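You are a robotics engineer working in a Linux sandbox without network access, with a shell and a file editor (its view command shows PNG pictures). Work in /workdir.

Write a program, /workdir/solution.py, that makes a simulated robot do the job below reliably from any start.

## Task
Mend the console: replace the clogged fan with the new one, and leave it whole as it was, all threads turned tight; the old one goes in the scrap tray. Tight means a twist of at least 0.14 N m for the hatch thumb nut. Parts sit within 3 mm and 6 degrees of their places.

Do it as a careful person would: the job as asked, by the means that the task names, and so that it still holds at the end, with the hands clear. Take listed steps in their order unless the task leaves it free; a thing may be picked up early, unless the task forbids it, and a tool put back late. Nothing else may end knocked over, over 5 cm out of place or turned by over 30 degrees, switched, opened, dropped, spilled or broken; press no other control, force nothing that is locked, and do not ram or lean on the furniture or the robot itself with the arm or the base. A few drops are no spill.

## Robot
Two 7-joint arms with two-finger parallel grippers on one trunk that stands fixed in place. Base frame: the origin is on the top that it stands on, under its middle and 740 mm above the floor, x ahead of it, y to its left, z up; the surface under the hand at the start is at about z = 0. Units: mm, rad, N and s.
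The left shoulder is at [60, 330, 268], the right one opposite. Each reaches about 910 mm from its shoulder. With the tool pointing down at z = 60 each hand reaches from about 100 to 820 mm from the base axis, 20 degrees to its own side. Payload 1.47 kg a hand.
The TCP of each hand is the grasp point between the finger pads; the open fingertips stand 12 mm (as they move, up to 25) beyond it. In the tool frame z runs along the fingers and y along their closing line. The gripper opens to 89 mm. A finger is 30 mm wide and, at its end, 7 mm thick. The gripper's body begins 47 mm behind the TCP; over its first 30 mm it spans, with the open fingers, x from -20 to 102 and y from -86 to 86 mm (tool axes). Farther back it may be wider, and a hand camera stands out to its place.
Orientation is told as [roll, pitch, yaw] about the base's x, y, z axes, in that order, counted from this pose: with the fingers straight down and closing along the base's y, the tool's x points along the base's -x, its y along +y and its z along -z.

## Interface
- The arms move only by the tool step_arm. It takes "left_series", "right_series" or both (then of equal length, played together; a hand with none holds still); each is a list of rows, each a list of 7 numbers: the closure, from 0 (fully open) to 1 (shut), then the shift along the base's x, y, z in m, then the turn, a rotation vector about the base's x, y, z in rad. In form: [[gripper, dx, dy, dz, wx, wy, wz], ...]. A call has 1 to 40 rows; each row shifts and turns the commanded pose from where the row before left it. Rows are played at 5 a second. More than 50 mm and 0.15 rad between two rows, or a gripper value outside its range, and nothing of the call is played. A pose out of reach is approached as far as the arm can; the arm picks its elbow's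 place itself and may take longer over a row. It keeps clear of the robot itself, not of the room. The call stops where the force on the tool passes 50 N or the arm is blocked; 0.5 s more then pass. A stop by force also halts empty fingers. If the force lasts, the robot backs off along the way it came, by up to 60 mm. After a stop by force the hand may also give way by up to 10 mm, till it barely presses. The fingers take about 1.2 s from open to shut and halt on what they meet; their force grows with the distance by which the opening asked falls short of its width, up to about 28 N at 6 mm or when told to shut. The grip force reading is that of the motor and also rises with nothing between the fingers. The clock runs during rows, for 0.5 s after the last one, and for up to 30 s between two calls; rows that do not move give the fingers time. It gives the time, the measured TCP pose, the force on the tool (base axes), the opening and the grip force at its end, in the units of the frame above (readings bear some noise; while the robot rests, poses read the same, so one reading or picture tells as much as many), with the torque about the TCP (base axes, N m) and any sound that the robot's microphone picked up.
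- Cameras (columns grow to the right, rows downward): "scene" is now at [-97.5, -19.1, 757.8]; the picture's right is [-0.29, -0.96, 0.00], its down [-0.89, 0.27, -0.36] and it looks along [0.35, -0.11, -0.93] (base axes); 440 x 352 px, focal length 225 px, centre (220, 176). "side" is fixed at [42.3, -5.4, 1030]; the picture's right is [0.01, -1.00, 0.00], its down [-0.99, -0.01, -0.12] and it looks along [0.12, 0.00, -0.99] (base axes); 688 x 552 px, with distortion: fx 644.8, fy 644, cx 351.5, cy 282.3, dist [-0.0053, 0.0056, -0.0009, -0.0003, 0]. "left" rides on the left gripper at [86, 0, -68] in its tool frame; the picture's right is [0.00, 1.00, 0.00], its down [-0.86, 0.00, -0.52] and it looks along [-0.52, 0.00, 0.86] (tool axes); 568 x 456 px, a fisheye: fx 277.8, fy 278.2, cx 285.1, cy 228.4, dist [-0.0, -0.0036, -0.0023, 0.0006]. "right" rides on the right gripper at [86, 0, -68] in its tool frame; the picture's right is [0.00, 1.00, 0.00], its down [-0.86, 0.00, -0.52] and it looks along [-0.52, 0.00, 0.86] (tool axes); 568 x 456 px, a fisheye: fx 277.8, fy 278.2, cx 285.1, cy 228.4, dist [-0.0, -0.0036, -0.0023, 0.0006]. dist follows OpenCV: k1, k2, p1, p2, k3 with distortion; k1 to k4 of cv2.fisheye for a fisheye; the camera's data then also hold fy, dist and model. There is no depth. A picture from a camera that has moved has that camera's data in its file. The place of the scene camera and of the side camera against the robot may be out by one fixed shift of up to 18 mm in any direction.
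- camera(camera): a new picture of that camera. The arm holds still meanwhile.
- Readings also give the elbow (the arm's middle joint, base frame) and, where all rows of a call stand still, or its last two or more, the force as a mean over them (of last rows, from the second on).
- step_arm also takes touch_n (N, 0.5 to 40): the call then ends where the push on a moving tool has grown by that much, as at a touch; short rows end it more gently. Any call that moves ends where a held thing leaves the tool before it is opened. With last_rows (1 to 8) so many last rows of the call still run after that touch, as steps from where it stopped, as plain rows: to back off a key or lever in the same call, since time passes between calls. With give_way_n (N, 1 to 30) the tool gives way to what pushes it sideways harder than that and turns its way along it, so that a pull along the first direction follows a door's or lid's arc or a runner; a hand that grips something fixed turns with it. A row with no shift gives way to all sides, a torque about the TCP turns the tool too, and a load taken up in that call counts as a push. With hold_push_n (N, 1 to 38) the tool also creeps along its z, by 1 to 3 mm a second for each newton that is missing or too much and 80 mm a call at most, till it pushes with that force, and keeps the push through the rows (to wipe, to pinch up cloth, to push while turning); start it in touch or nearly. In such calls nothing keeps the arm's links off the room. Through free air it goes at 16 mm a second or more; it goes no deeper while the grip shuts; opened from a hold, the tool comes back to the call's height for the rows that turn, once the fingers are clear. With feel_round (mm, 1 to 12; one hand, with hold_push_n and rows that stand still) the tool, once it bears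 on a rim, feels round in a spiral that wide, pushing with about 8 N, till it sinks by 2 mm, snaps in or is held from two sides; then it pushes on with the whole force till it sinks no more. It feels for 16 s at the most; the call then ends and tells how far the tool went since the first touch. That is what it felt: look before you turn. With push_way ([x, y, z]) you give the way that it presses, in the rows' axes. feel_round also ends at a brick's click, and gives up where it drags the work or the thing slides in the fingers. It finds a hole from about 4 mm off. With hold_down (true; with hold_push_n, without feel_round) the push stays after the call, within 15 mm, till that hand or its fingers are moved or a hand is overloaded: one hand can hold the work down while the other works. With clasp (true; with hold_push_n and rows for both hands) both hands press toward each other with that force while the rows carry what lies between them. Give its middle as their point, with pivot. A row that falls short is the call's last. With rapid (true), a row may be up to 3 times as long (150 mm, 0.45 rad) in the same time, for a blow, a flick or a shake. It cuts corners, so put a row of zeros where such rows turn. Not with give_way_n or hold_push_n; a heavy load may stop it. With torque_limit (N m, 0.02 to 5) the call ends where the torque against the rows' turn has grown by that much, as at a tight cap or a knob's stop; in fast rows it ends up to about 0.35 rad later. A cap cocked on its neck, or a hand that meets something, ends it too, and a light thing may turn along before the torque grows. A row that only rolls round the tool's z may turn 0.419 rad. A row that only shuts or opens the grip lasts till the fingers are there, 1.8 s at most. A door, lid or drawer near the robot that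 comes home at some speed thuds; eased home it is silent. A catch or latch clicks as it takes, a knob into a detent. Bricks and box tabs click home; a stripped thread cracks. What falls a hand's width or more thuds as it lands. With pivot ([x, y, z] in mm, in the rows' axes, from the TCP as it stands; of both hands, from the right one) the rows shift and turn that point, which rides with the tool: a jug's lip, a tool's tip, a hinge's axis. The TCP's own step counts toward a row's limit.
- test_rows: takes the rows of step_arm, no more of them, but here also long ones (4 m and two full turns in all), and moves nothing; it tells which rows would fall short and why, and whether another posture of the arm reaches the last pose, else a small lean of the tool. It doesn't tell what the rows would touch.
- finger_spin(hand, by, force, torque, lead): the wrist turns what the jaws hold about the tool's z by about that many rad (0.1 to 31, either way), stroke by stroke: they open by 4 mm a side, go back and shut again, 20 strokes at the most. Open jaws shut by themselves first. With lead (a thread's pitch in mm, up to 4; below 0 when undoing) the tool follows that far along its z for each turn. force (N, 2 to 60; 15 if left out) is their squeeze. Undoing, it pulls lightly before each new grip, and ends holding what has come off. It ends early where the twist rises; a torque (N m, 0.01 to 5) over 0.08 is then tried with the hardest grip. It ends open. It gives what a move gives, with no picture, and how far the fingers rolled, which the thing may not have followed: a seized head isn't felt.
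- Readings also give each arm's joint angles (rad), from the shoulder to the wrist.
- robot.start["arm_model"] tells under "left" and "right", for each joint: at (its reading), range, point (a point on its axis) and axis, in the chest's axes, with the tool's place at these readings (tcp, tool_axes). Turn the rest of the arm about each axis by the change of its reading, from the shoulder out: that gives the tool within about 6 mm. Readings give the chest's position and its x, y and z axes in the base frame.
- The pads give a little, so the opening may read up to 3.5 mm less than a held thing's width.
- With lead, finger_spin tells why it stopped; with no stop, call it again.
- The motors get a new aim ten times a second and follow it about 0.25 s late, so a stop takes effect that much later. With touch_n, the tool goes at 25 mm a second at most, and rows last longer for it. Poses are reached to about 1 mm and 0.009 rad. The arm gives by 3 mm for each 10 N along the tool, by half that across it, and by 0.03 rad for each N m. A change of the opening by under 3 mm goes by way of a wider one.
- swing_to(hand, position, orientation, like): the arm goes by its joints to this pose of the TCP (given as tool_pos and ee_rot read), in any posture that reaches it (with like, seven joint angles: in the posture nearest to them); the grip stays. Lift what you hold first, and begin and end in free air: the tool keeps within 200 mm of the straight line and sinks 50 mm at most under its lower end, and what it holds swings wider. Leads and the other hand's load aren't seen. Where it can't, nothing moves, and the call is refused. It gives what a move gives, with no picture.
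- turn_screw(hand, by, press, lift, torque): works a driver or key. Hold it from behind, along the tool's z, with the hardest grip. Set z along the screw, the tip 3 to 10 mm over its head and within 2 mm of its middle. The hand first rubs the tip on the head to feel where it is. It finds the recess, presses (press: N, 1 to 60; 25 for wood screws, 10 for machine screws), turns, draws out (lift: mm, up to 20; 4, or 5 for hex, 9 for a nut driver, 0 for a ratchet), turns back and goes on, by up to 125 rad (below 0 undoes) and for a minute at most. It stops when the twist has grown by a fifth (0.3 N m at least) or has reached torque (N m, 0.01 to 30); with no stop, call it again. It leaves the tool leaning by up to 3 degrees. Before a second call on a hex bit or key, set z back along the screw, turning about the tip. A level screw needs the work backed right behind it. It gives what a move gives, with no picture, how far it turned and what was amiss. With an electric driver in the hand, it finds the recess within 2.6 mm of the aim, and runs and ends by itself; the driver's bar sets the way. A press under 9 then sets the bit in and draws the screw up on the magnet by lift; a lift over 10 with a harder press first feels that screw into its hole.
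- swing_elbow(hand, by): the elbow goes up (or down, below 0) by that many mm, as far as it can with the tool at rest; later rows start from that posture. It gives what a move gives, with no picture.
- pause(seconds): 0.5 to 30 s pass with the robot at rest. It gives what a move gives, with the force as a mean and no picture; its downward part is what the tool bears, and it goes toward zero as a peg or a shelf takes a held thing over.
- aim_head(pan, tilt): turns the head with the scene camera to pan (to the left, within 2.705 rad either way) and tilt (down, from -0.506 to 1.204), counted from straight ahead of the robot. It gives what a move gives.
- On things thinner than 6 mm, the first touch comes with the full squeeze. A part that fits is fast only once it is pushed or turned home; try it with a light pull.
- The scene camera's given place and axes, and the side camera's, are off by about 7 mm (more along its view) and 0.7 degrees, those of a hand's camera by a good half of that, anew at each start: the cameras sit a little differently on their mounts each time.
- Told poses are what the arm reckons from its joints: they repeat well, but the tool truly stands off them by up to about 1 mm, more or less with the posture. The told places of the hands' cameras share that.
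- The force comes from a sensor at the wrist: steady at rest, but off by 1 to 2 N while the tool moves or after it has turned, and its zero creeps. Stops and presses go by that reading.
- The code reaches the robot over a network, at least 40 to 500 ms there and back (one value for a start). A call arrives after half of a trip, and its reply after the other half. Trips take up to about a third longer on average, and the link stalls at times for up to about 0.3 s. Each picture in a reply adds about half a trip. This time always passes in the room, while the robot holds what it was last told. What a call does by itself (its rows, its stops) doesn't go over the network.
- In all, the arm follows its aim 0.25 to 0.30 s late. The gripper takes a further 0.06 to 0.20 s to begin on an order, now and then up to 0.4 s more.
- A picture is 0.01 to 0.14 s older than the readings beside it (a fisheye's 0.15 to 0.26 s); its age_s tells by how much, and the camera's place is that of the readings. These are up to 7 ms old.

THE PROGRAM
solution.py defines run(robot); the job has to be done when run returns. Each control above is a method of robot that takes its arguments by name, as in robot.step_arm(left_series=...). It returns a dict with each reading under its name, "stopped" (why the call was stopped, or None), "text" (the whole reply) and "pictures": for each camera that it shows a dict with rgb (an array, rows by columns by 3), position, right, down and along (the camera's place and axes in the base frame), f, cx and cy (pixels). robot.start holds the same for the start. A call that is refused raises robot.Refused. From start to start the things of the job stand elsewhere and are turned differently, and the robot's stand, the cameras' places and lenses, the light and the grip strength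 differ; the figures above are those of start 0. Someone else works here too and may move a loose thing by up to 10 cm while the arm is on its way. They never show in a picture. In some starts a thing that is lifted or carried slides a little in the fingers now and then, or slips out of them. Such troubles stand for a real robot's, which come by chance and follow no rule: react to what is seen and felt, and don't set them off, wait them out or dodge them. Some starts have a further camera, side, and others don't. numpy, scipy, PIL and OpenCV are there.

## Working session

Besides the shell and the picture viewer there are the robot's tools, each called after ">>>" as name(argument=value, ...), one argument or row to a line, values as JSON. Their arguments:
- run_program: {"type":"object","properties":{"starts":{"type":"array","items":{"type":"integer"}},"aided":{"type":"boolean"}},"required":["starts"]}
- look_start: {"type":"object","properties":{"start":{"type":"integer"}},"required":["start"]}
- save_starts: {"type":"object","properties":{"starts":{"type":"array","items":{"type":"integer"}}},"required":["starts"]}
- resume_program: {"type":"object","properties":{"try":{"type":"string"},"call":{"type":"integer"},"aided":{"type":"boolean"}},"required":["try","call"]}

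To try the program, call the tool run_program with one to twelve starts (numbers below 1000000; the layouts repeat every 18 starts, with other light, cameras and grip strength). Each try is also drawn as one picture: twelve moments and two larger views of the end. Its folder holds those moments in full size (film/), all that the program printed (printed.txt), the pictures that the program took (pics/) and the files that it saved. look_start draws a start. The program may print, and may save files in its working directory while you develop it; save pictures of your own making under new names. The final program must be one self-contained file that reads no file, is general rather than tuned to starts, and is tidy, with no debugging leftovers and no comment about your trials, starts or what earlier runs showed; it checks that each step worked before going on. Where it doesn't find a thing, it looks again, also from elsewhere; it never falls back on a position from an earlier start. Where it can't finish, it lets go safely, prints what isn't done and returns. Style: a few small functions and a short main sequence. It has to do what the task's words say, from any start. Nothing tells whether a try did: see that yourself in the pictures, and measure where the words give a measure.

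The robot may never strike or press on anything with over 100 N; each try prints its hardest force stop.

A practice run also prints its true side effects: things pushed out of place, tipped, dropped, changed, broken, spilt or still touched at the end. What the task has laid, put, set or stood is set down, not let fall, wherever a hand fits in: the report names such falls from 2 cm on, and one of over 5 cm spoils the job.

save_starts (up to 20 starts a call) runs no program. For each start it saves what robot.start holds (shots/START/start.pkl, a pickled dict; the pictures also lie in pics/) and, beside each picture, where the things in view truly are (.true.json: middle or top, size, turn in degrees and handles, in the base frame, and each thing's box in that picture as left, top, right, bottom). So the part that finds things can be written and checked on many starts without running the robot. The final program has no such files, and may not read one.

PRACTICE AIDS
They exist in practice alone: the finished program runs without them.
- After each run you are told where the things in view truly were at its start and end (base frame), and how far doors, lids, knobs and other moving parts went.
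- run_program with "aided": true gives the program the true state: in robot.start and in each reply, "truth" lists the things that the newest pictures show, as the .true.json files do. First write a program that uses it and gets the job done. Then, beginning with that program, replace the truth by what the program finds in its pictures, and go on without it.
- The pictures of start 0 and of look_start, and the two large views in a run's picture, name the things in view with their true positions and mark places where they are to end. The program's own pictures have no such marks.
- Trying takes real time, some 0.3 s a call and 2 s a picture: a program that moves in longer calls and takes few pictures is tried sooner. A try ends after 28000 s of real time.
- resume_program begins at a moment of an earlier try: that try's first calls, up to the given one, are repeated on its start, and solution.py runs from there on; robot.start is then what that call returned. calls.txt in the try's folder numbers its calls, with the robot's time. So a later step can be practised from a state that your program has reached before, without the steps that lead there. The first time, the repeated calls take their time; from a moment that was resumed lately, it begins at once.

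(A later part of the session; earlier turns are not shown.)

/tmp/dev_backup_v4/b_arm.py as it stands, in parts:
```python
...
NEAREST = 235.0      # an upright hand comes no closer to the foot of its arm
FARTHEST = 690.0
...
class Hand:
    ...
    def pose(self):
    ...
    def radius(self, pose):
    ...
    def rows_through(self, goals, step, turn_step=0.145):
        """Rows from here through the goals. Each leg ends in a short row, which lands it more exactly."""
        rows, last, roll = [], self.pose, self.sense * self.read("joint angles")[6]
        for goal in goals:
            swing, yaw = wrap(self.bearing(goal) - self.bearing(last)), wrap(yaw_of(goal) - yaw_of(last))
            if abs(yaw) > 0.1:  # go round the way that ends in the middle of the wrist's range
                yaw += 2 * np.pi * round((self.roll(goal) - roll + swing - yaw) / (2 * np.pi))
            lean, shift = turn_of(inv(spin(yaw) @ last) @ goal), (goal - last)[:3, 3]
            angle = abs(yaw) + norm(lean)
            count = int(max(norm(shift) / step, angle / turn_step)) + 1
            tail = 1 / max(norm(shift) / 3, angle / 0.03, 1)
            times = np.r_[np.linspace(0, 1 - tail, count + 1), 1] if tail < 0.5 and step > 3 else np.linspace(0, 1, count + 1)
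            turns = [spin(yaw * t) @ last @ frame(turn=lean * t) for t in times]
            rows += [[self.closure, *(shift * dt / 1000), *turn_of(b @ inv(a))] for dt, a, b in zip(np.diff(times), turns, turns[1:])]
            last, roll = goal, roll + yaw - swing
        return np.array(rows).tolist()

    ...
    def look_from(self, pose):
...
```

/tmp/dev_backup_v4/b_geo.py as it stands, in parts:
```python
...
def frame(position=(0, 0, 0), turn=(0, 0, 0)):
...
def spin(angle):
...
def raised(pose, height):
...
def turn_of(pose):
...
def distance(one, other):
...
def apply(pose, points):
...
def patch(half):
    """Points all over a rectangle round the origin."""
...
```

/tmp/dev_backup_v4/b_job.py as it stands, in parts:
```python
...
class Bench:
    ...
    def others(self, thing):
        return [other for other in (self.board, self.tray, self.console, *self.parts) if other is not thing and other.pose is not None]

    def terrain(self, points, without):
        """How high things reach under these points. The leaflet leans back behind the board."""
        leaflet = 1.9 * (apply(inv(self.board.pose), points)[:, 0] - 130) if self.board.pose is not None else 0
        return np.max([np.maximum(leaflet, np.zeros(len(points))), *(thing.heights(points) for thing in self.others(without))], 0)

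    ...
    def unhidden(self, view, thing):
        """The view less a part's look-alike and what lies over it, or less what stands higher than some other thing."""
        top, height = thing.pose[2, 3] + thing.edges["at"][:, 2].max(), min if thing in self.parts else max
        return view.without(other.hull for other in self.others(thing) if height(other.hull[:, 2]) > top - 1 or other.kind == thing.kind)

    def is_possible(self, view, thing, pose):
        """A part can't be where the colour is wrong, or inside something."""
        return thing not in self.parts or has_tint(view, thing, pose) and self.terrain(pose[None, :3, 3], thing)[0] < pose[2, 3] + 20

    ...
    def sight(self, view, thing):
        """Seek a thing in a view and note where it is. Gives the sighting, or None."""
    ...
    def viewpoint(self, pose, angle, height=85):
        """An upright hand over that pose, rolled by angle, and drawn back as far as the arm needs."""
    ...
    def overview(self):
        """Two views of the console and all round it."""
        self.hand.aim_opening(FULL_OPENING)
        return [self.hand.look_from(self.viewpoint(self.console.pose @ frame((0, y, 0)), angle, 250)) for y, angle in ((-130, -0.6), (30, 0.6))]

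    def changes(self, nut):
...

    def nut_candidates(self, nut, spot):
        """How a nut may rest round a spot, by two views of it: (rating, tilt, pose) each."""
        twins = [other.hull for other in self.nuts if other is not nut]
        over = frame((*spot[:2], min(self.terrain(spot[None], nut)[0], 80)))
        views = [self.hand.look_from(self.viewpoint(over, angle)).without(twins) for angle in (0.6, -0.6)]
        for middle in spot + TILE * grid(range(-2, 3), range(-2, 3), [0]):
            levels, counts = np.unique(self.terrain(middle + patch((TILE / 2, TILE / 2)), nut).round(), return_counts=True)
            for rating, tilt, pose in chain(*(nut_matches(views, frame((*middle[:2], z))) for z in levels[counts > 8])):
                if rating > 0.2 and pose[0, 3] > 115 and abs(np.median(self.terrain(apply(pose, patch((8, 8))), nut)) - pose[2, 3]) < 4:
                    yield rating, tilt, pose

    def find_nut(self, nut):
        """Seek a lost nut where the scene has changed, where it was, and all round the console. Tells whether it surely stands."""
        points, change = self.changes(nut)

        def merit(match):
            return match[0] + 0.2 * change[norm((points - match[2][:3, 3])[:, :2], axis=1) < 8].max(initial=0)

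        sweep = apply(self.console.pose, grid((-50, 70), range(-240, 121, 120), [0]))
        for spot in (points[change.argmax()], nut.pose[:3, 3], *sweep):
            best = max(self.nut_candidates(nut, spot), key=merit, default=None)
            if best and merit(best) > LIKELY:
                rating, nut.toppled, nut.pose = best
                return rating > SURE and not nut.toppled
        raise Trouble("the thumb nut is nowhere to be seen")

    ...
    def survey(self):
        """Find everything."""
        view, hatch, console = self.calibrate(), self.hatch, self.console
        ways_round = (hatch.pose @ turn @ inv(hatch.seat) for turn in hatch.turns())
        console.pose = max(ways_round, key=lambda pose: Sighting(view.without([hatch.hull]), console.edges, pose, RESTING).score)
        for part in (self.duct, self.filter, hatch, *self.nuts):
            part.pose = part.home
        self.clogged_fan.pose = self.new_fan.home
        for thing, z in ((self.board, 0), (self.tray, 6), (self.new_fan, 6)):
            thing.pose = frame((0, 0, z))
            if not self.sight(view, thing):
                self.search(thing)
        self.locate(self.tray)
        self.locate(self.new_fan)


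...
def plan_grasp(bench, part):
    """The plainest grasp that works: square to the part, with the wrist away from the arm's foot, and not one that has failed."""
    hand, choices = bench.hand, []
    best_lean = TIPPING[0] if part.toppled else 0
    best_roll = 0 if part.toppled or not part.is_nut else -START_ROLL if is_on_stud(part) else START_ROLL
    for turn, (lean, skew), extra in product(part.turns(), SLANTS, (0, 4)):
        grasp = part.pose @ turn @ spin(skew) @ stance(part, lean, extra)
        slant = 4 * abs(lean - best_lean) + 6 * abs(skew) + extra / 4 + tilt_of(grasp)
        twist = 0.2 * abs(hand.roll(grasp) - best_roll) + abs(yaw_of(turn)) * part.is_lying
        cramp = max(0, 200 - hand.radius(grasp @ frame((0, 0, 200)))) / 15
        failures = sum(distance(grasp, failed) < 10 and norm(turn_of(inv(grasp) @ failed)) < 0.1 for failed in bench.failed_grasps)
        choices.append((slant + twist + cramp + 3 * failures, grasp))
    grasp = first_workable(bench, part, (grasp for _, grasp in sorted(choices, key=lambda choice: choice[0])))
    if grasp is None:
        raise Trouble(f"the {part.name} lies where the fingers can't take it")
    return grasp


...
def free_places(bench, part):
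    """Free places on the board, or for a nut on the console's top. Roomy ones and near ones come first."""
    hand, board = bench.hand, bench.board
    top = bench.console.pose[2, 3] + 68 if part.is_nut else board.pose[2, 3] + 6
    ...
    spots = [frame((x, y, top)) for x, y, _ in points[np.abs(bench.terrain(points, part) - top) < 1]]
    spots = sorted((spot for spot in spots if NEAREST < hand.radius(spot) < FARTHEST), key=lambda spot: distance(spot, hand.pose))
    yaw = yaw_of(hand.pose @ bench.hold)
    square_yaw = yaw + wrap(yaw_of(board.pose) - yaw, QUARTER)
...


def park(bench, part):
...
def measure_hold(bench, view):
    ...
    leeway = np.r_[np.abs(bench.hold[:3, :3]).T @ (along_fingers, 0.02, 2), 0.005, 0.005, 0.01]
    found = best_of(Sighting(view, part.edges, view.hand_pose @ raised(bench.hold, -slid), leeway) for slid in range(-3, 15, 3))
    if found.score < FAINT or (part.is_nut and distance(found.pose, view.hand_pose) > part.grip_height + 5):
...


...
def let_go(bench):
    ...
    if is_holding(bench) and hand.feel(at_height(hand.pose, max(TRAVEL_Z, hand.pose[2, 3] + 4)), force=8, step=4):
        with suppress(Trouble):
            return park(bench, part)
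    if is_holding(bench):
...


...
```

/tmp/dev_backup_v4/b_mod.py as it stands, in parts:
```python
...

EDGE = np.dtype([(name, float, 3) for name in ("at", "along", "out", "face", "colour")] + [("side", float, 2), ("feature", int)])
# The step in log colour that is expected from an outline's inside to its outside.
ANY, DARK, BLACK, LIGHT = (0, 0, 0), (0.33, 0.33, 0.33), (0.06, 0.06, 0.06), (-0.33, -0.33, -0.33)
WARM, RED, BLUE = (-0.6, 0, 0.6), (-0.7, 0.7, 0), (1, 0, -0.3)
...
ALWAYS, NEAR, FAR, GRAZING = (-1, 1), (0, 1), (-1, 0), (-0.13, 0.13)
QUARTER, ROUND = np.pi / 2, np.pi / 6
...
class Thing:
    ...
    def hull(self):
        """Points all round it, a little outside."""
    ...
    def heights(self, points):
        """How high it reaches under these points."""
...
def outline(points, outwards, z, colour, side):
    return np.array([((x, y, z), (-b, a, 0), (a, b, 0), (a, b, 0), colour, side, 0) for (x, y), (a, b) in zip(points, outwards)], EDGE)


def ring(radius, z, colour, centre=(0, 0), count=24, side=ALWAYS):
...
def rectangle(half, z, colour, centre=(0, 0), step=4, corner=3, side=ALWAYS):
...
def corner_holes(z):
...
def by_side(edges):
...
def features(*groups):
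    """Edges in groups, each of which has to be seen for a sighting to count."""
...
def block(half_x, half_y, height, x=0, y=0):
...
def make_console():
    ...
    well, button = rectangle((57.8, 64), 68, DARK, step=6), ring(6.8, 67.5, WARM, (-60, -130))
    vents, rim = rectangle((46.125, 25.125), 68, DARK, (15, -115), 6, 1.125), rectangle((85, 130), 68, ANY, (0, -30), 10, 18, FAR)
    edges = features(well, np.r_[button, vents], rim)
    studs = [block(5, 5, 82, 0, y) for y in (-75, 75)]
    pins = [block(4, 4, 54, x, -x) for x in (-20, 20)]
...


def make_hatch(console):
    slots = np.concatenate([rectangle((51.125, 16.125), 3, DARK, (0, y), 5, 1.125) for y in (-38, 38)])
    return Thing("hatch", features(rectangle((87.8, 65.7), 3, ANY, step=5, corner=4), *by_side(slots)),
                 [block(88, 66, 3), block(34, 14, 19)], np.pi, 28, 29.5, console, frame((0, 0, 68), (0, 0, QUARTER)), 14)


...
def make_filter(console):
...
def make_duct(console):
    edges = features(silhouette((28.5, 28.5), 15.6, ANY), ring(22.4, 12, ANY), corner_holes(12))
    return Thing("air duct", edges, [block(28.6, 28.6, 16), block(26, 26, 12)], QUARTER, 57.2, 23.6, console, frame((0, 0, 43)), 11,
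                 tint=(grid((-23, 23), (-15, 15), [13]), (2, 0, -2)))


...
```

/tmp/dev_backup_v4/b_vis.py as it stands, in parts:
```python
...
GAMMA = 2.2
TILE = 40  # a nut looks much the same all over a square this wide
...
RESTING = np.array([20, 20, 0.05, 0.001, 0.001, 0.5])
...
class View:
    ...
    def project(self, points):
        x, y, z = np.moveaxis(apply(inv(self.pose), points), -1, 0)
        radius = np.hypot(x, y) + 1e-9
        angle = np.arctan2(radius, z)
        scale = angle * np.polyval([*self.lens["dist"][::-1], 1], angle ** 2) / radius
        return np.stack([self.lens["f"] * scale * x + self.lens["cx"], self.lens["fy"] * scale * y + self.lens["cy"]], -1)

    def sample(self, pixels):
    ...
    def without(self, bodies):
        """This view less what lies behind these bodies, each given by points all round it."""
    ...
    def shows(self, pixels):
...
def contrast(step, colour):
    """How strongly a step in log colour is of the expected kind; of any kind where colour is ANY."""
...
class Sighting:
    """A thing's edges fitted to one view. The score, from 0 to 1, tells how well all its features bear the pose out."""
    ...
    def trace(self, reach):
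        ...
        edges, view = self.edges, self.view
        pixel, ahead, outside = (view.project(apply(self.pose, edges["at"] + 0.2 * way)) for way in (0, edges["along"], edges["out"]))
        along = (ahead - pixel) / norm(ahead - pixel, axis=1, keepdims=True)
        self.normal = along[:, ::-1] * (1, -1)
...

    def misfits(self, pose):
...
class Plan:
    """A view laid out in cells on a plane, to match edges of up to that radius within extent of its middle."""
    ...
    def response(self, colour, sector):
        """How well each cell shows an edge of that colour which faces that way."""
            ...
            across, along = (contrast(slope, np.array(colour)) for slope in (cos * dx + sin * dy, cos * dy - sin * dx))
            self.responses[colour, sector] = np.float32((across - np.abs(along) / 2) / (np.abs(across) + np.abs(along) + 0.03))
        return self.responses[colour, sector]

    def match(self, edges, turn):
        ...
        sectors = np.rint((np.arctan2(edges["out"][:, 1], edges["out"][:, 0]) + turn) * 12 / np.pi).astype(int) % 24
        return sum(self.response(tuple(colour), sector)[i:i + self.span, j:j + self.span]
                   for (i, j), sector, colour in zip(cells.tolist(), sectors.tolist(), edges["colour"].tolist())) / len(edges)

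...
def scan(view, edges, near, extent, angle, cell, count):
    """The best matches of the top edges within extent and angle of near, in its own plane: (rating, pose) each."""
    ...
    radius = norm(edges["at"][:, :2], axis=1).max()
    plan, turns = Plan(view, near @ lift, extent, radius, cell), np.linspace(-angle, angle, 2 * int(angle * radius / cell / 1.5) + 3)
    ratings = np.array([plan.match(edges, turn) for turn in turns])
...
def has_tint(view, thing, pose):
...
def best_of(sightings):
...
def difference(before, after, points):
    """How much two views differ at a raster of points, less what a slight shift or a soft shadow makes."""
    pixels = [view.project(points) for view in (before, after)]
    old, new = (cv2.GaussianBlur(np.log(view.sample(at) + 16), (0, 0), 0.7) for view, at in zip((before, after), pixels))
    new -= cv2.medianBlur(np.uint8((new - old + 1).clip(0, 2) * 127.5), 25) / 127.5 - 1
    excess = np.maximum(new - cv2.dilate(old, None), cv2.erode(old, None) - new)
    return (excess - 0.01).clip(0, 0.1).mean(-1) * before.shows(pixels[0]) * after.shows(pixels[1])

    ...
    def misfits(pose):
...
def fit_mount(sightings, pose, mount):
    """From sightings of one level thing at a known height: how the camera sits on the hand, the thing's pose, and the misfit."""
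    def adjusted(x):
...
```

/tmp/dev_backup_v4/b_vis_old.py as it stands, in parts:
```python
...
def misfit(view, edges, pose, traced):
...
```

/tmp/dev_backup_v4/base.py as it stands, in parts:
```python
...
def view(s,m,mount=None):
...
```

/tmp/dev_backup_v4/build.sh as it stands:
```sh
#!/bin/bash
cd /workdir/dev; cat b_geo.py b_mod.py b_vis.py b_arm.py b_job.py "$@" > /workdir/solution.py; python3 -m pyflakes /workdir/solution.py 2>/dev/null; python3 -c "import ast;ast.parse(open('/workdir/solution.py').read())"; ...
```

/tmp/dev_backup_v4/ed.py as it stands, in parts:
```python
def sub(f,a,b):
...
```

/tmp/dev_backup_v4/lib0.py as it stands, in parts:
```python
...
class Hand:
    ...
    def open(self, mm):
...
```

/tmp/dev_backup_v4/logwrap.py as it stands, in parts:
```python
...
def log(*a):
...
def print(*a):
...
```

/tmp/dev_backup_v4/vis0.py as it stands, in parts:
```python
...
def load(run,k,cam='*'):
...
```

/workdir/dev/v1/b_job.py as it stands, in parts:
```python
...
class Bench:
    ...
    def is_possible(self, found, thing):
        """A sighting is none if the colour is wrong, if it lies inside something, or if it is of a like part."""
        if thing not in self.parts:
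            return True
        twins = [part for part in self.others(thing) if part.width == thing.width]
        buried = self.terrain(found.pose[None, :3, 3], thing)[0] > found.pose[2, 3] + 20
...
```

```bash
cd /workdir/dev; awk 'length>120 && length<=125 {print FILENAME":"FNR": "length": "$0}' b_geo.py b_mod.py b_vis.py b_arm.py b_job.py; cat ed.py undefined.py; cat audit.py
```

```text
b_mod.py:118: 121:     outside = np.r_[rectangle((55, 65), 27.3, RED, (0, 0), 8, 10, FAR), rectangle((54, 64), 0, RED, (0, 0), 8, 10, NEAR)]
b_mod.py:136: 121:                  [block(88, 66, 3), block(34, 14, 19)], np.pi, 28, 29.5, console, frame((0, 0, 68), (0, 0, QUARTER)), 14)
b_mod.py:169: 122:     """The ways a nut can rest, as (tilt, edges, heading): upright, upside down, leaning on its collar, or on its side."""
b_mod.py:191: 121:     edges = features(rectangle((25, 25), 15, ANY), np.r_[ring(23.5, 15, DARK), corner_holes(15)], ring(9.9, 14.5, LIGHT))
b_vis.py:26: 122:         return np.stack([self.lens["f"] * scale * x + self.lens["cx"], self.lens["fy"] * scale * y + self.lens["cy"]], -1)
b_vis.py:29: 125:         return cv2.remap(self.rgb, pixels.astype(np.float32), None, cv2.INTER_CUBIC, borderMode=cv2.BORDER_REPLICATE).clip(0)
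b_vis.py:95: 123:         gain = contrast((outer - inner) / (outer + inner).mean(1, keepdims=True) * GAMMA / power, edges["colour"][:, None])
b_vis.py:129: 123:         cells = np.rint(apply(spin(turn), edges["at"])[:, :2] / self.cell).astype(int).clip(-self.rim, self.rim) + self.rim
b_vis.py:178: 124:     matches = [match for plane in planes for match in scan(view, thing.edges, plane, extent, thing.period / 2, cell, count)]
b_vis.py:190: 121:         yield ratings.max(), tilt, raised(plans[0].pose(np.unravel_index(ratings.argmax(), ratings.shape), heading), -15)
b_vis.py:196: 121:     old, new = (cv2.GaussianBlur(np.log(view.sample(at) + 16), (0, 0), 0.7) for view, at in zip((before, after), pixels))
b_vis.py:210: 121:     return pose if all(np.median(np.abs(found.misfits(pose)[found.strength > 0])) < 0.9 for found in sightings) else None
b_job.py:17: 121:         self.hatch, self.filter, self.duct = make_hatch(self.console), make_filter(self.console), make_duct(self.console)
b_job.py:132: 122:         """Points all over the board, and how plainly (0 to 1) something has come there since the nut was last in view."""
b_job.py:152: 123:             levels, counts = np.unique(self.terrain(middle + patch((TILE / 2, TILE / 2)), nut).round(), return_counts=True)
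b_job.py:185: 125:             sightings.append(self.sight(hand.look_from(self.viewpoint(frame((0, y, 0)) @ hatch.pose, angle, height)), hatch))
b_job.py:363: 125:     """Bring the held part over its place, if it can the same way round as it was. Gives the pose in which it is to go in."""
def sub(f,a,b):
    s=open('/workdir/dev/'+f).read(); assert s.count(a)==1,(f,a,s.count(a)); open('/workdir/dev/'+f,'w').write(s.replace(a,b))
import ast,builtins,sys,symtable,re
src=open('/workdir/solution.py').read()
top=symtable.symtable(src,'s','exec'); g={s.get_name() for s in top.get_symbols() if s.is_assigned() or s.is_imported() or s.is_namespace()}
used=set()
def walk(t):
    for s in t.get_symbols():
        if s.is_referenced() and (s.is_global() or t is top):
            used.add(s.get_name())
            if s.get_name() not in g and not hasattr(builtins,s.get_name()): print('undefined',s.get_name(),t.get_name())
    for c in t.get_children(): walk(c)
walk(top); print('unused',g-used)
tree=ast.parse(src)
for c in [n for n in tree.body if isinstance(n,ast.ClassDef)]:
    for f in [n for n in c.body if isinstance(n,ast.FunctionDef)]:
        if not f.name.startswith('__') and not re.search(r'\.'+f.name+r'\b',src): print('unused method',c.name,f.name)
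print('longest',max(map(len,src.split('\n'))))
import re,glob,sys,collections,numpy as np
R=collections.defaultdict(list)
for d in glob.glob(f'/workdir/runs/{sys.argv[1]}_start*'):
    s=d.split('start')[-1]; step=''
    for l in open(d+'/log.txt',errors='ignore'):
        if l.startswith('=== STEP'): step=re.sub(r' t [\d.]+','',l[9:].strip()); part=step.split(' ',1)[-1]
        if m:=re.match(r'   > sight (.*?) (\d\.\d\d) ',l): R['sight '+m[1]+(' (survey)' if step=='survey' else '')].append((float(m[2]),s))
        if m:=re.match(r'   > sight (.*?) NOT SEEN',l): R['notseen '+m[1]+(' (survey)' if step=='survey' else '')].append((0,s))
        if m:=re.match(r'   > confirm (.*?) (\d\.\d\d) moved \[(.*?)\]',l):
            if float(m[2])>0: R['confirm '+m[1]+' | '+part].append((float(m[2]),s))
        if m:=re.match(r'   > best_of (\d\.\d\d)',l): R['hold '+part].append((float(m[1]),s))
        if l.startswith('   > merge None'): R['mergefail '+step].append((0,s))
        if m:=re.match(r'   > fit_mount .* res ([\d.]+)',l): R['-mount res'].append((-float(m[1]),s))
        if m:=re.match(r'   > is_home (.*?) True \[(\S+) (\S+) (\S+)\] yaw (\S+) tilt (\S+)',l): R['-home xy '+m[1]].append((-np.hypot(float(m[2]),float(m[3])),s)); R['-home z '+m[1]].append((-abs(float(m[4])),s))
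        if m:=re.match(r'   > locate (.*?) \[.*ERR ([\d.]+)',l): R['-err '+m[1]].append((-float(m[2]),s))
for k,v in sorted(R.items()):
    v.sort(); print('%-42s n=%3d med %.2f  worst'%(k,len(v),v[len(v)//2][0]),' '.join('%.2f(%s)'%x for x in v[:3]))
```

```bash
cd /workdir/dev; python3 - <<'E'
from ed import sub
M,V,A,J='b_mod.py','b_vis.py','b_arm.py','b_job.py'
sub(M,'''EDGE = np.dtype([(name, float, 3) for name in ("at", "along", "out", "face", "colour")] + [("side", float, 2), ("feature", int)])''',
'''EDGE = np.dtype([(name, float, 3) for name in ("at", "along", "out", "face", "colour")]
                + [("side", float, 2), ("feature", int)])''')
sub(M,'''    return np.array([((x, y, z), (-b, a, 0), (a, b, 0), (a, b, 0), colour, side, 0) for (x, y), (a, b) in zip(points, outwards)], EDGE)''',
'''    return np.array([((x, y, z), (-b, a, 0), (a, b, 0), (a, b, 0), colour, side, 0)
                     for (x, y), (a, b) in zip(points, outwards)], EDGE)''')
sub(M,'''    vents, rim = rectangle((46.125, 25.125), 68, DARK, (15, -115), 6, 1.125), rectangle((85, 130), 68, ANY, (0, -30), 10, 18, FAR)
    edges = features(well, np.r_[button, vents], rim)
''','''    vents = rectangle((46.125, 25.125), 68, DARK, (15, -115), 6, 1.125)
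    edges = features(well, np.r_[button, vents], rectangle((85, 130), 68, ANY, (0, -30), 10, 18, FAR))
''')
sub(M,'''    return Thing("air duct", edges, [block(28.6, 28.6, 16), block(26, 26, 12)], QUARTER, 57.2, 23.6, console, frame((0, 0, 43)), 11,
                 tint=(''','''    return Thing("air duct", edges, [block(28.6, 28.6, 16), block(26, 26, 12)], QUARTER, 57.2, 23.6,
                 console, frame((0, 0, 43)), 11, tint=(''')
sub(M,'''    outside = np.r_[rectangle((55, 65), 27.3, RED, (0, 0), 8, 10, FAR), rectangle((54, 64), 0, RED, (0, 0), 8, 10, NEAR)]
    return Thing("scrap tray", features(*by_side(outside)),''','''    rim, foot = rectangle((55, 65), 27.3, RED, (0, 0), 8, 10, FAR), rectangle((54, 64), 0, RED, (0, 0), 8, 10, NEAR)
    return Thing("scrap tray", features(*by_side(np.r_[rim, foot])),''')
sub(M,'''    return Thing("hatch", features(rectangle((87.8, 65.7), 3, ANY, step=5, corner=4), *by_side(slots)),
                 [block(88, 66, 3), block(34, 14, 19)], np.pi, 28, 29.5, console, frame((0, 0, 68), (0, 0, QUARTER)), 14)''',
'''    edges = features(rectangle((87.8, 65.7), 3, ANY, step=5, corner=4), *by_side(slots))
    return Thing("hatch", edges, [block(88, 66, 3), block(34, 14, 19)], np.pi, 28, 29.5,
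                 console, frame((0, 0, 68), (0, 0, QUARTER)), 14)''')
sub(M,'''"""The ways a nut can rest, as (tilt, edges, heading): upright, upside down, leaning on its collar, or on its side."""''',
'''"""The ways a nut can rest, as (tilt, edges, heading): on either end, leaning on its collar, or on its side."""''')
sub(M,'''    edges = features(rectangle((25, 25), 15, ANY), np.r_[ring(23.5, 15, DARK), corner_holes(15)], ring(9.9, 14.5, LIGHT))
''','''    openings = np.r_[ring(23.5, 15, DARK), corner_holes(15)]
    edges = features(rectangle((25, 25), 15, ANY), openings, ring(9.9, 14.5, LIGHT))
''')
sub(V,'''        return np.stack([self.lens["f"] * scale * x + self.lens["cx"], self.lens["fy"] * scale * y + self.lens["cy"]], -1)''',
'''        lens = self.lens
        return np.stack([lens["f"] * scale * x + lens["cx"], lens["fy"] * scale * y + lens["cy"]], -1)''')
sub(V,'''        x, y, z = np.moveaxis(apply(inv(self.pose), points), -1, 0)
''','''        lens, (x, y, z) = self.lens, np.moveaxis(apply(inv(self.pose), points), -1, 0)
''')
sub(V,'''np.polyval([*self.lens["dist"][::-1], 1], angle ** 2) / radius
        lens = self.lens
''','''np.polyval([*lens["dist"][::-1], 1], angle ** 2) / radius
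''')
sub(V,'''cv2.remap(self.rgb, pixels.astype(np.float32), None, cv2.INTER_CUBIC, borderMode=cv2.BORDER_REPLICATE).clip(0)''','''cv2.remap(self.rgb, np.float32(pixels), None, cv2.INTER_CUBIC, borderMode=cv2.BORDER_REPLICATE).clip(0)''')
sub(V,'''        pixel, ahead, outside = (view.project(apply(self.pose, edges["at"] + 0.2 * way)) for way in (0, edges["along"], edges["out"]))''',
'''        pixel, ahead, outside = (view.project(apply(self.pose, edges["at"] + 0.2 * way))
                                 for way in (0, edges["along"], edges["out"]))''')
sub(V,'''        gain = contrast((outer - inner) / (outer + inner).mean(1, keepdims=True) * GAMMA / power, edges["colour"][:, None])''',
'''        steps = (outer - inner) / (outer + inner).mean(1, keepdims=True) * GAMMA / power
        gain = contrast(steps, edges["colour"][:, None])''')
sub(V,'''            self.responses[colour, sector] = np.float32((across - np.abs(along) / 2) / (np.abs(across) + np.abs(along) + 0.03))''',
'''            self.responses[colour, sector] = np.float32((across - abs(along) / 2) / (abs(across) + abs(along) + 0.03))''')
sub(V,'''        cells = np.rint(apply(spin(turn), edges["at"])[:, :2] / self.cell).astype(int).clip(-self.rim, self.rim) + self.rim
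''','''        cells = np.rint(apply(spin(turn), edges["at"])[:, :2] / self.cell).astype(int).clip(-self.rim, self.rim)
''')
sub(V,'''        return sum(self.response(tuple(colour), sector)[i:i + self.span, j:j + self.span]
                   for (i, j), sector, colour in zip(cells.tolist(), sectors.tolist(), edges["colour"].tolist())) / len(edges)''',
'''        probes = zip((cells + self.rim).tolist(), sectors.tolist(), edges["colour"].tolist())
        return sum(self.response(tuple(colour), sector)[i:i + self.span, j:j + self.span]
                   for (i, j), sector, colour in probes) / len(edges)''')
sub(V,'''    plan, turns = Plan(view, near @ lift, extent, radius, cell), np.linspace(-angle, angle, 2 * int(angle * radius / cell / 1.5) + 3)''',
'''    plan = Plan(view, near @ lift, extent, radius, cell)
    turns = np.linspace(-angle, angle, 2 * int(angle * radius / cell / 1.5) + 3)''')
sub(V,'''    matches = [match for plane in planes for match in scan(view, thing.edges, plane, extent, thing.period / 2, cell, count)]''',
'''    matches = chain(*(scan(view, thing.edges, plane, extent, thing.period / 2, cell, count) for plane in planes))''')
sub(V,'''        yield ratings.max(), tilt, raised(plans[0].pose(np.unravel_index(ratings.argmax(), ratings.shape), heading), -15)''',
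'''        best = np.unravel_index(ratings.argmax(), ratings.shape)
        yield ratings[best], tilt, raised(plans[0].pose(best, heading), -15)''')
sub(V,'''    pixels = [view.project(points) for view in (before, after)]
    old, new = (cv2.GaussianBlur(np.log(view.sample(at) + 16), (0, 0), 0.7) for view, at in zip((before, after), pixels))
''','''    views = before, after
    old, new = (cv2.GaussianBlur(np.log(view.sample(view.project(points)) + 16), (0, 0), 0.7) for view in views)
''')
sub(V,'''.mean(-1) * before.shows(pixels[0]) * after.shows(pixels[1])''','''.mean(-1) * np.all([view.shows(view.project(points)) for view in views], 0)''')
sub(V,'''    return pose if all(np.median(np.abs(found.misfits(pose)[found.strength > 0])) < 0.9 for found in sightings) else None''',
'''    agree = all(np.median(np.abs(found.misfits(pose)[found.strength > 0])) < 0.9 for found in sightings)
    return pose if agree else None''')
sub(V,'''"""From sightings of one level thing at a known height: how the camera sits on the hand, the thing's pose, and the misfit."""''',
'''"""From sightings of a level thing at a known height: the camera's mount, the thing's pose, and the misfit."""''')
sub(A,'''            times = np.r_[np.linspace(0, 1 - tail, count + 1), 1] if tail < 0.5 and step > 3 else np.linspace(0, 1, count + 1)
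''','''            times = np.linspace(0, 1, count + 1)
            if tail < 0.5 and step > 3:
                times = np.r_[times * (1 - tail), 1]
''')
sub(A,'''            rows += [[self.closure, *(shift * dt / 1000), *turn_of(b @ inv(a))] for dt, a, b in zip(np.diff(times), turns, turns[1:])]''',
'''            rows += [[self.closure, *(shift * dt / 1000), *turn_of(b @ inv(a))]
                     for dt, a, b in zip(np.diff(times), turns, turns[1:])]''')
sub(J,'''        self.hatch, self.filter, self.duct = make_hatch(self.console), make_filter(self.console), make_duct(self.console)''',
'''        self.hatch, self.filter, self.duct = (make(self.console) for make in (make_hatch, make_filter, make_duct))''')
sub(J,'''        return [other for other in (self.board, self.tray, self.console, *self.parts) if other is not thing and other.pose is not None]''',
'''        things = (self.board, self.tray, self.console, *self.parts)
        return [other for other in things if other is not thing and other.pose is not None]''')
sub(J,'''        return np.max([np.maximum(leaflet, np.zeros(len(points))), *(thing.heights(points) for thing in self.others(without))], 0)''',
'''        table = np.maximum(leaflet, np.zeros(len(points)))
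        return np.max([table, *(thing.heights(points) for thing in self.others(without))], 0)''')
sub(J,'''        return view.without(other.hull for other in self.others(thing) if height(other.hull[:, 2]) > top - 1 or other.kind == thing.kind)''',
'''        return view.without(other.hull for other in self.others(thing)
                            if height(other.hull[:, 2]) > top - 1 or other.kind == thing.kind)''')
sub(J,'''        return thing not in self.parts or has_tint(view, thing, pose) and self.terrain(pose[None, :3, 3], thing)[0] < pose[2, 3] + 20''',
'''        if thing not in self.parts:
            return True
        return has_tint(view, thing, pose) and self.terrain(pose[None, :3, 3], thing)[0] < pose[2, 3] + 20''')
sub(J,'''        return [self.hand.look_from(self.viewpoint(self.console.pose @ frame((0, y, 0)), angle, 250)) for y, angle in ((-130, -0.6), (30, 0.6))]''',
'''        return [self.hand.look_from(self.viewpoint(self.console.pose @ frame((0, y, 0)), angle, 250))
                for y, angle in ((-130, -0.6), (30, 0.6))]''')
sub(J,'''"""Points all over the board, and how plainly (0 to 1) something has come there since the nut was last in view."""''',
'''"""Points all over the board, and how plainly (0 to 1) something has come there since the nut was last seen."""''')
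sub(J,'''            levels, counts = np.unique(self.terrain(middle + patch((TILE / 2, TILE / 2)), nut).round(), return_counts=True)
''','''            levels, counts = np.unique(self.terrain(middle + patch([TILE / 2] * 2), nut).round(), return_counts=True)
''')
sub(J,'''                if rating > 0.2 and pose[0, 3] > 115 and abs(np.median(self.terrain(apply(pose, patch((8, 8))), nut)) - pose[2, 3]) < 4:
                    yield rating, tilt, pose
''','''                if rating > 0.2 and self.can_rest(nut, pose):
                    yield rating, tilt, pose
''')
sub(J,'''    def nut_candidates(self, nut, spot):''','''    def can_rest(self, nut, pose):
        """Whether there is ground under that pose, clear of the robot's own feet."""
        return pose[0, 3] > 115 and abs(np.median(self.terrain(apply(pose, patch((8, 8))), nut)) - pose[2, 3]) < 4

    def nut_candidates(self, nut, spot):''')
sub(J,'''"""Seek a lost nut where the scene has changed, where it was, and all round the console. Tells whether it surely stands."""''',
'''"""Seek a lost nut where the scene has changed, where it was, and all round. Tells whether it surely stands."""''')
sub(J,'''            sightings.append(self.sight(hand.look_from(self.viewpoint(frame((0, y, 0)) @ hatch.pose, angle, height)), hatch))''',
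'''            view = hand.look_from(self.viewpoint(frame((0, y, 0)) @ hatch.pose, angle, height))
            sightings.append(self.sight(view, hatch))''')
sub(J,'''        ways_round = (hatch.pose @ turn @ inv(hatch.seat) for turn in hatch.turns())
        console.pose = max(ways_round, key=lambda pose: Sighting(view.without([hatch.hull]), console.edges, pose, RESTING).score)''',
'''        ways_round, beside = (hatch.pose @ turn @ inv(hatch.seat) for turn in hatch.turns()), view.without([hatch.hull])
        console.pose = max(ways_round, key=lambda pose: Sighting(beside, console.edges, pose, RESTING).score)''')
sub(J,'''"""The plainest grasp that works: square to the part, with the wrist away from the arm's foot, and not one that has failed."""''',
'''"""The plainest grasp that works: square to the part, clear of the arm's foot, and not one that has failed."""''')
sub(J,'''        failures = sum(distance(grasp, failed) < 10 and norm(turn_of(inv(grasp) @ failed)) < 0.1 for failed in bench.failed_grasps)''',
'''        failures = sum(distance(grasp, failed) < 10 and norm(turn_of(inv(grasp) @ failed)) < 0.1
                       for failed in bench.failed_grasps)''')
sub(J,'''    spots = sorted((spot for spot in spots if NEAREST < hand.radius(spot) < FARTHEST), key=lambda spot: distance(spot, hand.pose))''',
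'''    spots = [spot for spot in spots if NEAREST < hand.radius(spot) < FARTHEST]
    spots.sort(key=lambda spot: distance(spot, hand.pose))''')
sub(J,'''    found = best_of(Sighting(view, part.edges, view.hand_pose @ raised(bench.hold, -slid), leeway) for slid in range(-3, 15, 3))''',
'''    guesses = (view.hand_pose @ raised(bench.hold, -slid) for slid in range(-3, 15, 3))
    found = best_of(Sighting(view, part.edges, guess, leeway) for guess in guesses)''')
sub(J,'''"""Bring the held part over its place, if it can the same way round as it was. Gives the pose in which it is to go in."""''',
'''"""Bring the held part over its place, by choice the way round that it was. Gives the pose it is to take there."""''')
sub(J,'''        with suppress(Trouble):
            return park(bench, part)''','''        with suppress(Trouble, hand.robot.Refused):
            return park(bench, part)''')
E
./build.sh; python3 undefined.py; awk 'length>120 {print FILENAME":"FNR": "length": "$0}' b_geo.py b_mod.py b_vis.py b_arm.py b_job.py; cat t64.py | head -40; python3 t69.py 031_start66
```

```text
1136 /workdir/solution.py
unused {'run'}
longest 120
import sys,os,pickle
which=sys.argv[1]
src=open('/workdir/dev/base.py').read()
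if which=='old': src=src.replace("open(f'/workdir/dev/{f}.py')","open(f'/tmp/dev_backup_v3/{f}.py')")
exec(src)
rng=np.random.default_rng(0); R=[]
for s in (54,55,57,59,60,63,65,66,67,69,61,68):
    M=metas(f'026_start{s}')[:150]
    for i,m in enumerate(M[:-1]):
        if 'poses' not in m or m['held'] is not None or m['poses'][2] is None: continue
        b=bench2(m); T=tool(m); nxt=M[i+1]
        if s in (61,68) and m['n']>315 or s==67 and m['n']>306: continue
        name=m['tag'].split(' ',1)[-1]
        c=[t for t in (b.tray,b.console,*b.parts) if t.pose is not None and (t.name==name or t in (b.tray,b.console)) and norm((t.pose-T)[:2,3])<3]
        if not c or (not c[-1].is_nut and i%3): continue
        th=c[-1]; k=([b.board,b.tray,b.console]+b.parts).index(th); ref=np.array(nxt['poses'][k])
        if not th.is_nut: th.pose=th.pose@frame((*rng.uniform(-7,7,2),0),(0,0,rng.uniform(-.06,.06)))
        v=b.unhidden(view2(m),th)
        G=guesses_near(v,th if which=='old' else th.edges,th.pose)+([th.pose] if th.is_nut else [])
        f=best_of(Sighting(v,th.edges,g,b.leeway(th)) for g in G)
        R.append((th.name+(' home' if th.is_nut and norm((th.pose-th.home)[:2,3])<4 else ''),s,m['n'],f.score,distance(f.pose,ref)))
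pickle.dump(R,open(f'/tmp/reg_{which}.pkl','wb'))
031_start66 1.0s [312.69  23.16  87.  ] [([304.0, 20.0, 88.0], 90)] there 1.00 elsewhere 0.35
031_start66 0.9s [307.94 -27.82  84.  ] [([307.0, -27.0, 83.0], 180)] there 1.00 elsewhere 0.27
031_start66 0.9s [315.42 -30.85  84.  ] [([315.0, -29.0, 85.0], 90)] there 1.00 elsewhere 0.46
031_start66 0.9s [334.93 -29.45  84.  ] [([333.0, -30.0, 83.0], 0)] there 1.00 elsewhere 0.52
031_start66 0.9s [ 367.43 -130.11   16.16] [([368.0, -131.0, 17.0], 47)] there 1.00 elsewhere 0.25
031_start66 0.9s [352.84 -47.54  84.  ] [([349.0, -43.0, 84.0], 48)] there 1.00 elsewhere 0.23
031_start66 0.9s [358.93 -29.57  84.  ] [([352.0, -31.0, 83.0], 0)] there 1.00 elsewhere 0.20
031_start66 0.8s [326.18  21.59  87.  ] [([327.0, 19.0, 88.0], 47)] there 1.00 elsewhere 0.41
031_start66 0.8s [330.4  -35.43  84.  ] [([339.0, -30.0, 85.0], 90)] there 0.97 elsewhere 0.69
031_start66 0.8s [325.89 -36.91  84.  ] [([331.0, -31.0, 83.0], 0)] there 1.00 elsewhere 0.22
031_start66 1.0s [318.67  20.13  87.  ] [([319.0, 18.0, 88.0], 48)] there 1.00 elsewhere 0.31
031_start66 0.9s [313.86 -44.35  84.  ] [([321.0, -33.0, 83.0], 0)] there 0.81 elsewhere 0.70
```

```bash
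cd /workdir/dev; cp /tmp/reg_new.pkl /tmp/reg_prev.pkl; (OMP_NUM_THREADS=1 timeout 500 python3 t64.py new); python3 - <<'E'
import pickle,numpy as np
a=pickle.load(open('/tmp/reg_prev.pkl','rb')); b=pickle.load(open('/tmp/reg_new.pkl','rb'))
print(len(a),len(b),max(abs(x[3]-y[3]) for x,y in zip(a,b)),max(abs(x[4]-y[4]) for x,y in zip(a,b)))
E
./build.sh logwrap.py
```

```text
393 393 0.0 0.0
1248 /workdir/solution.py
```

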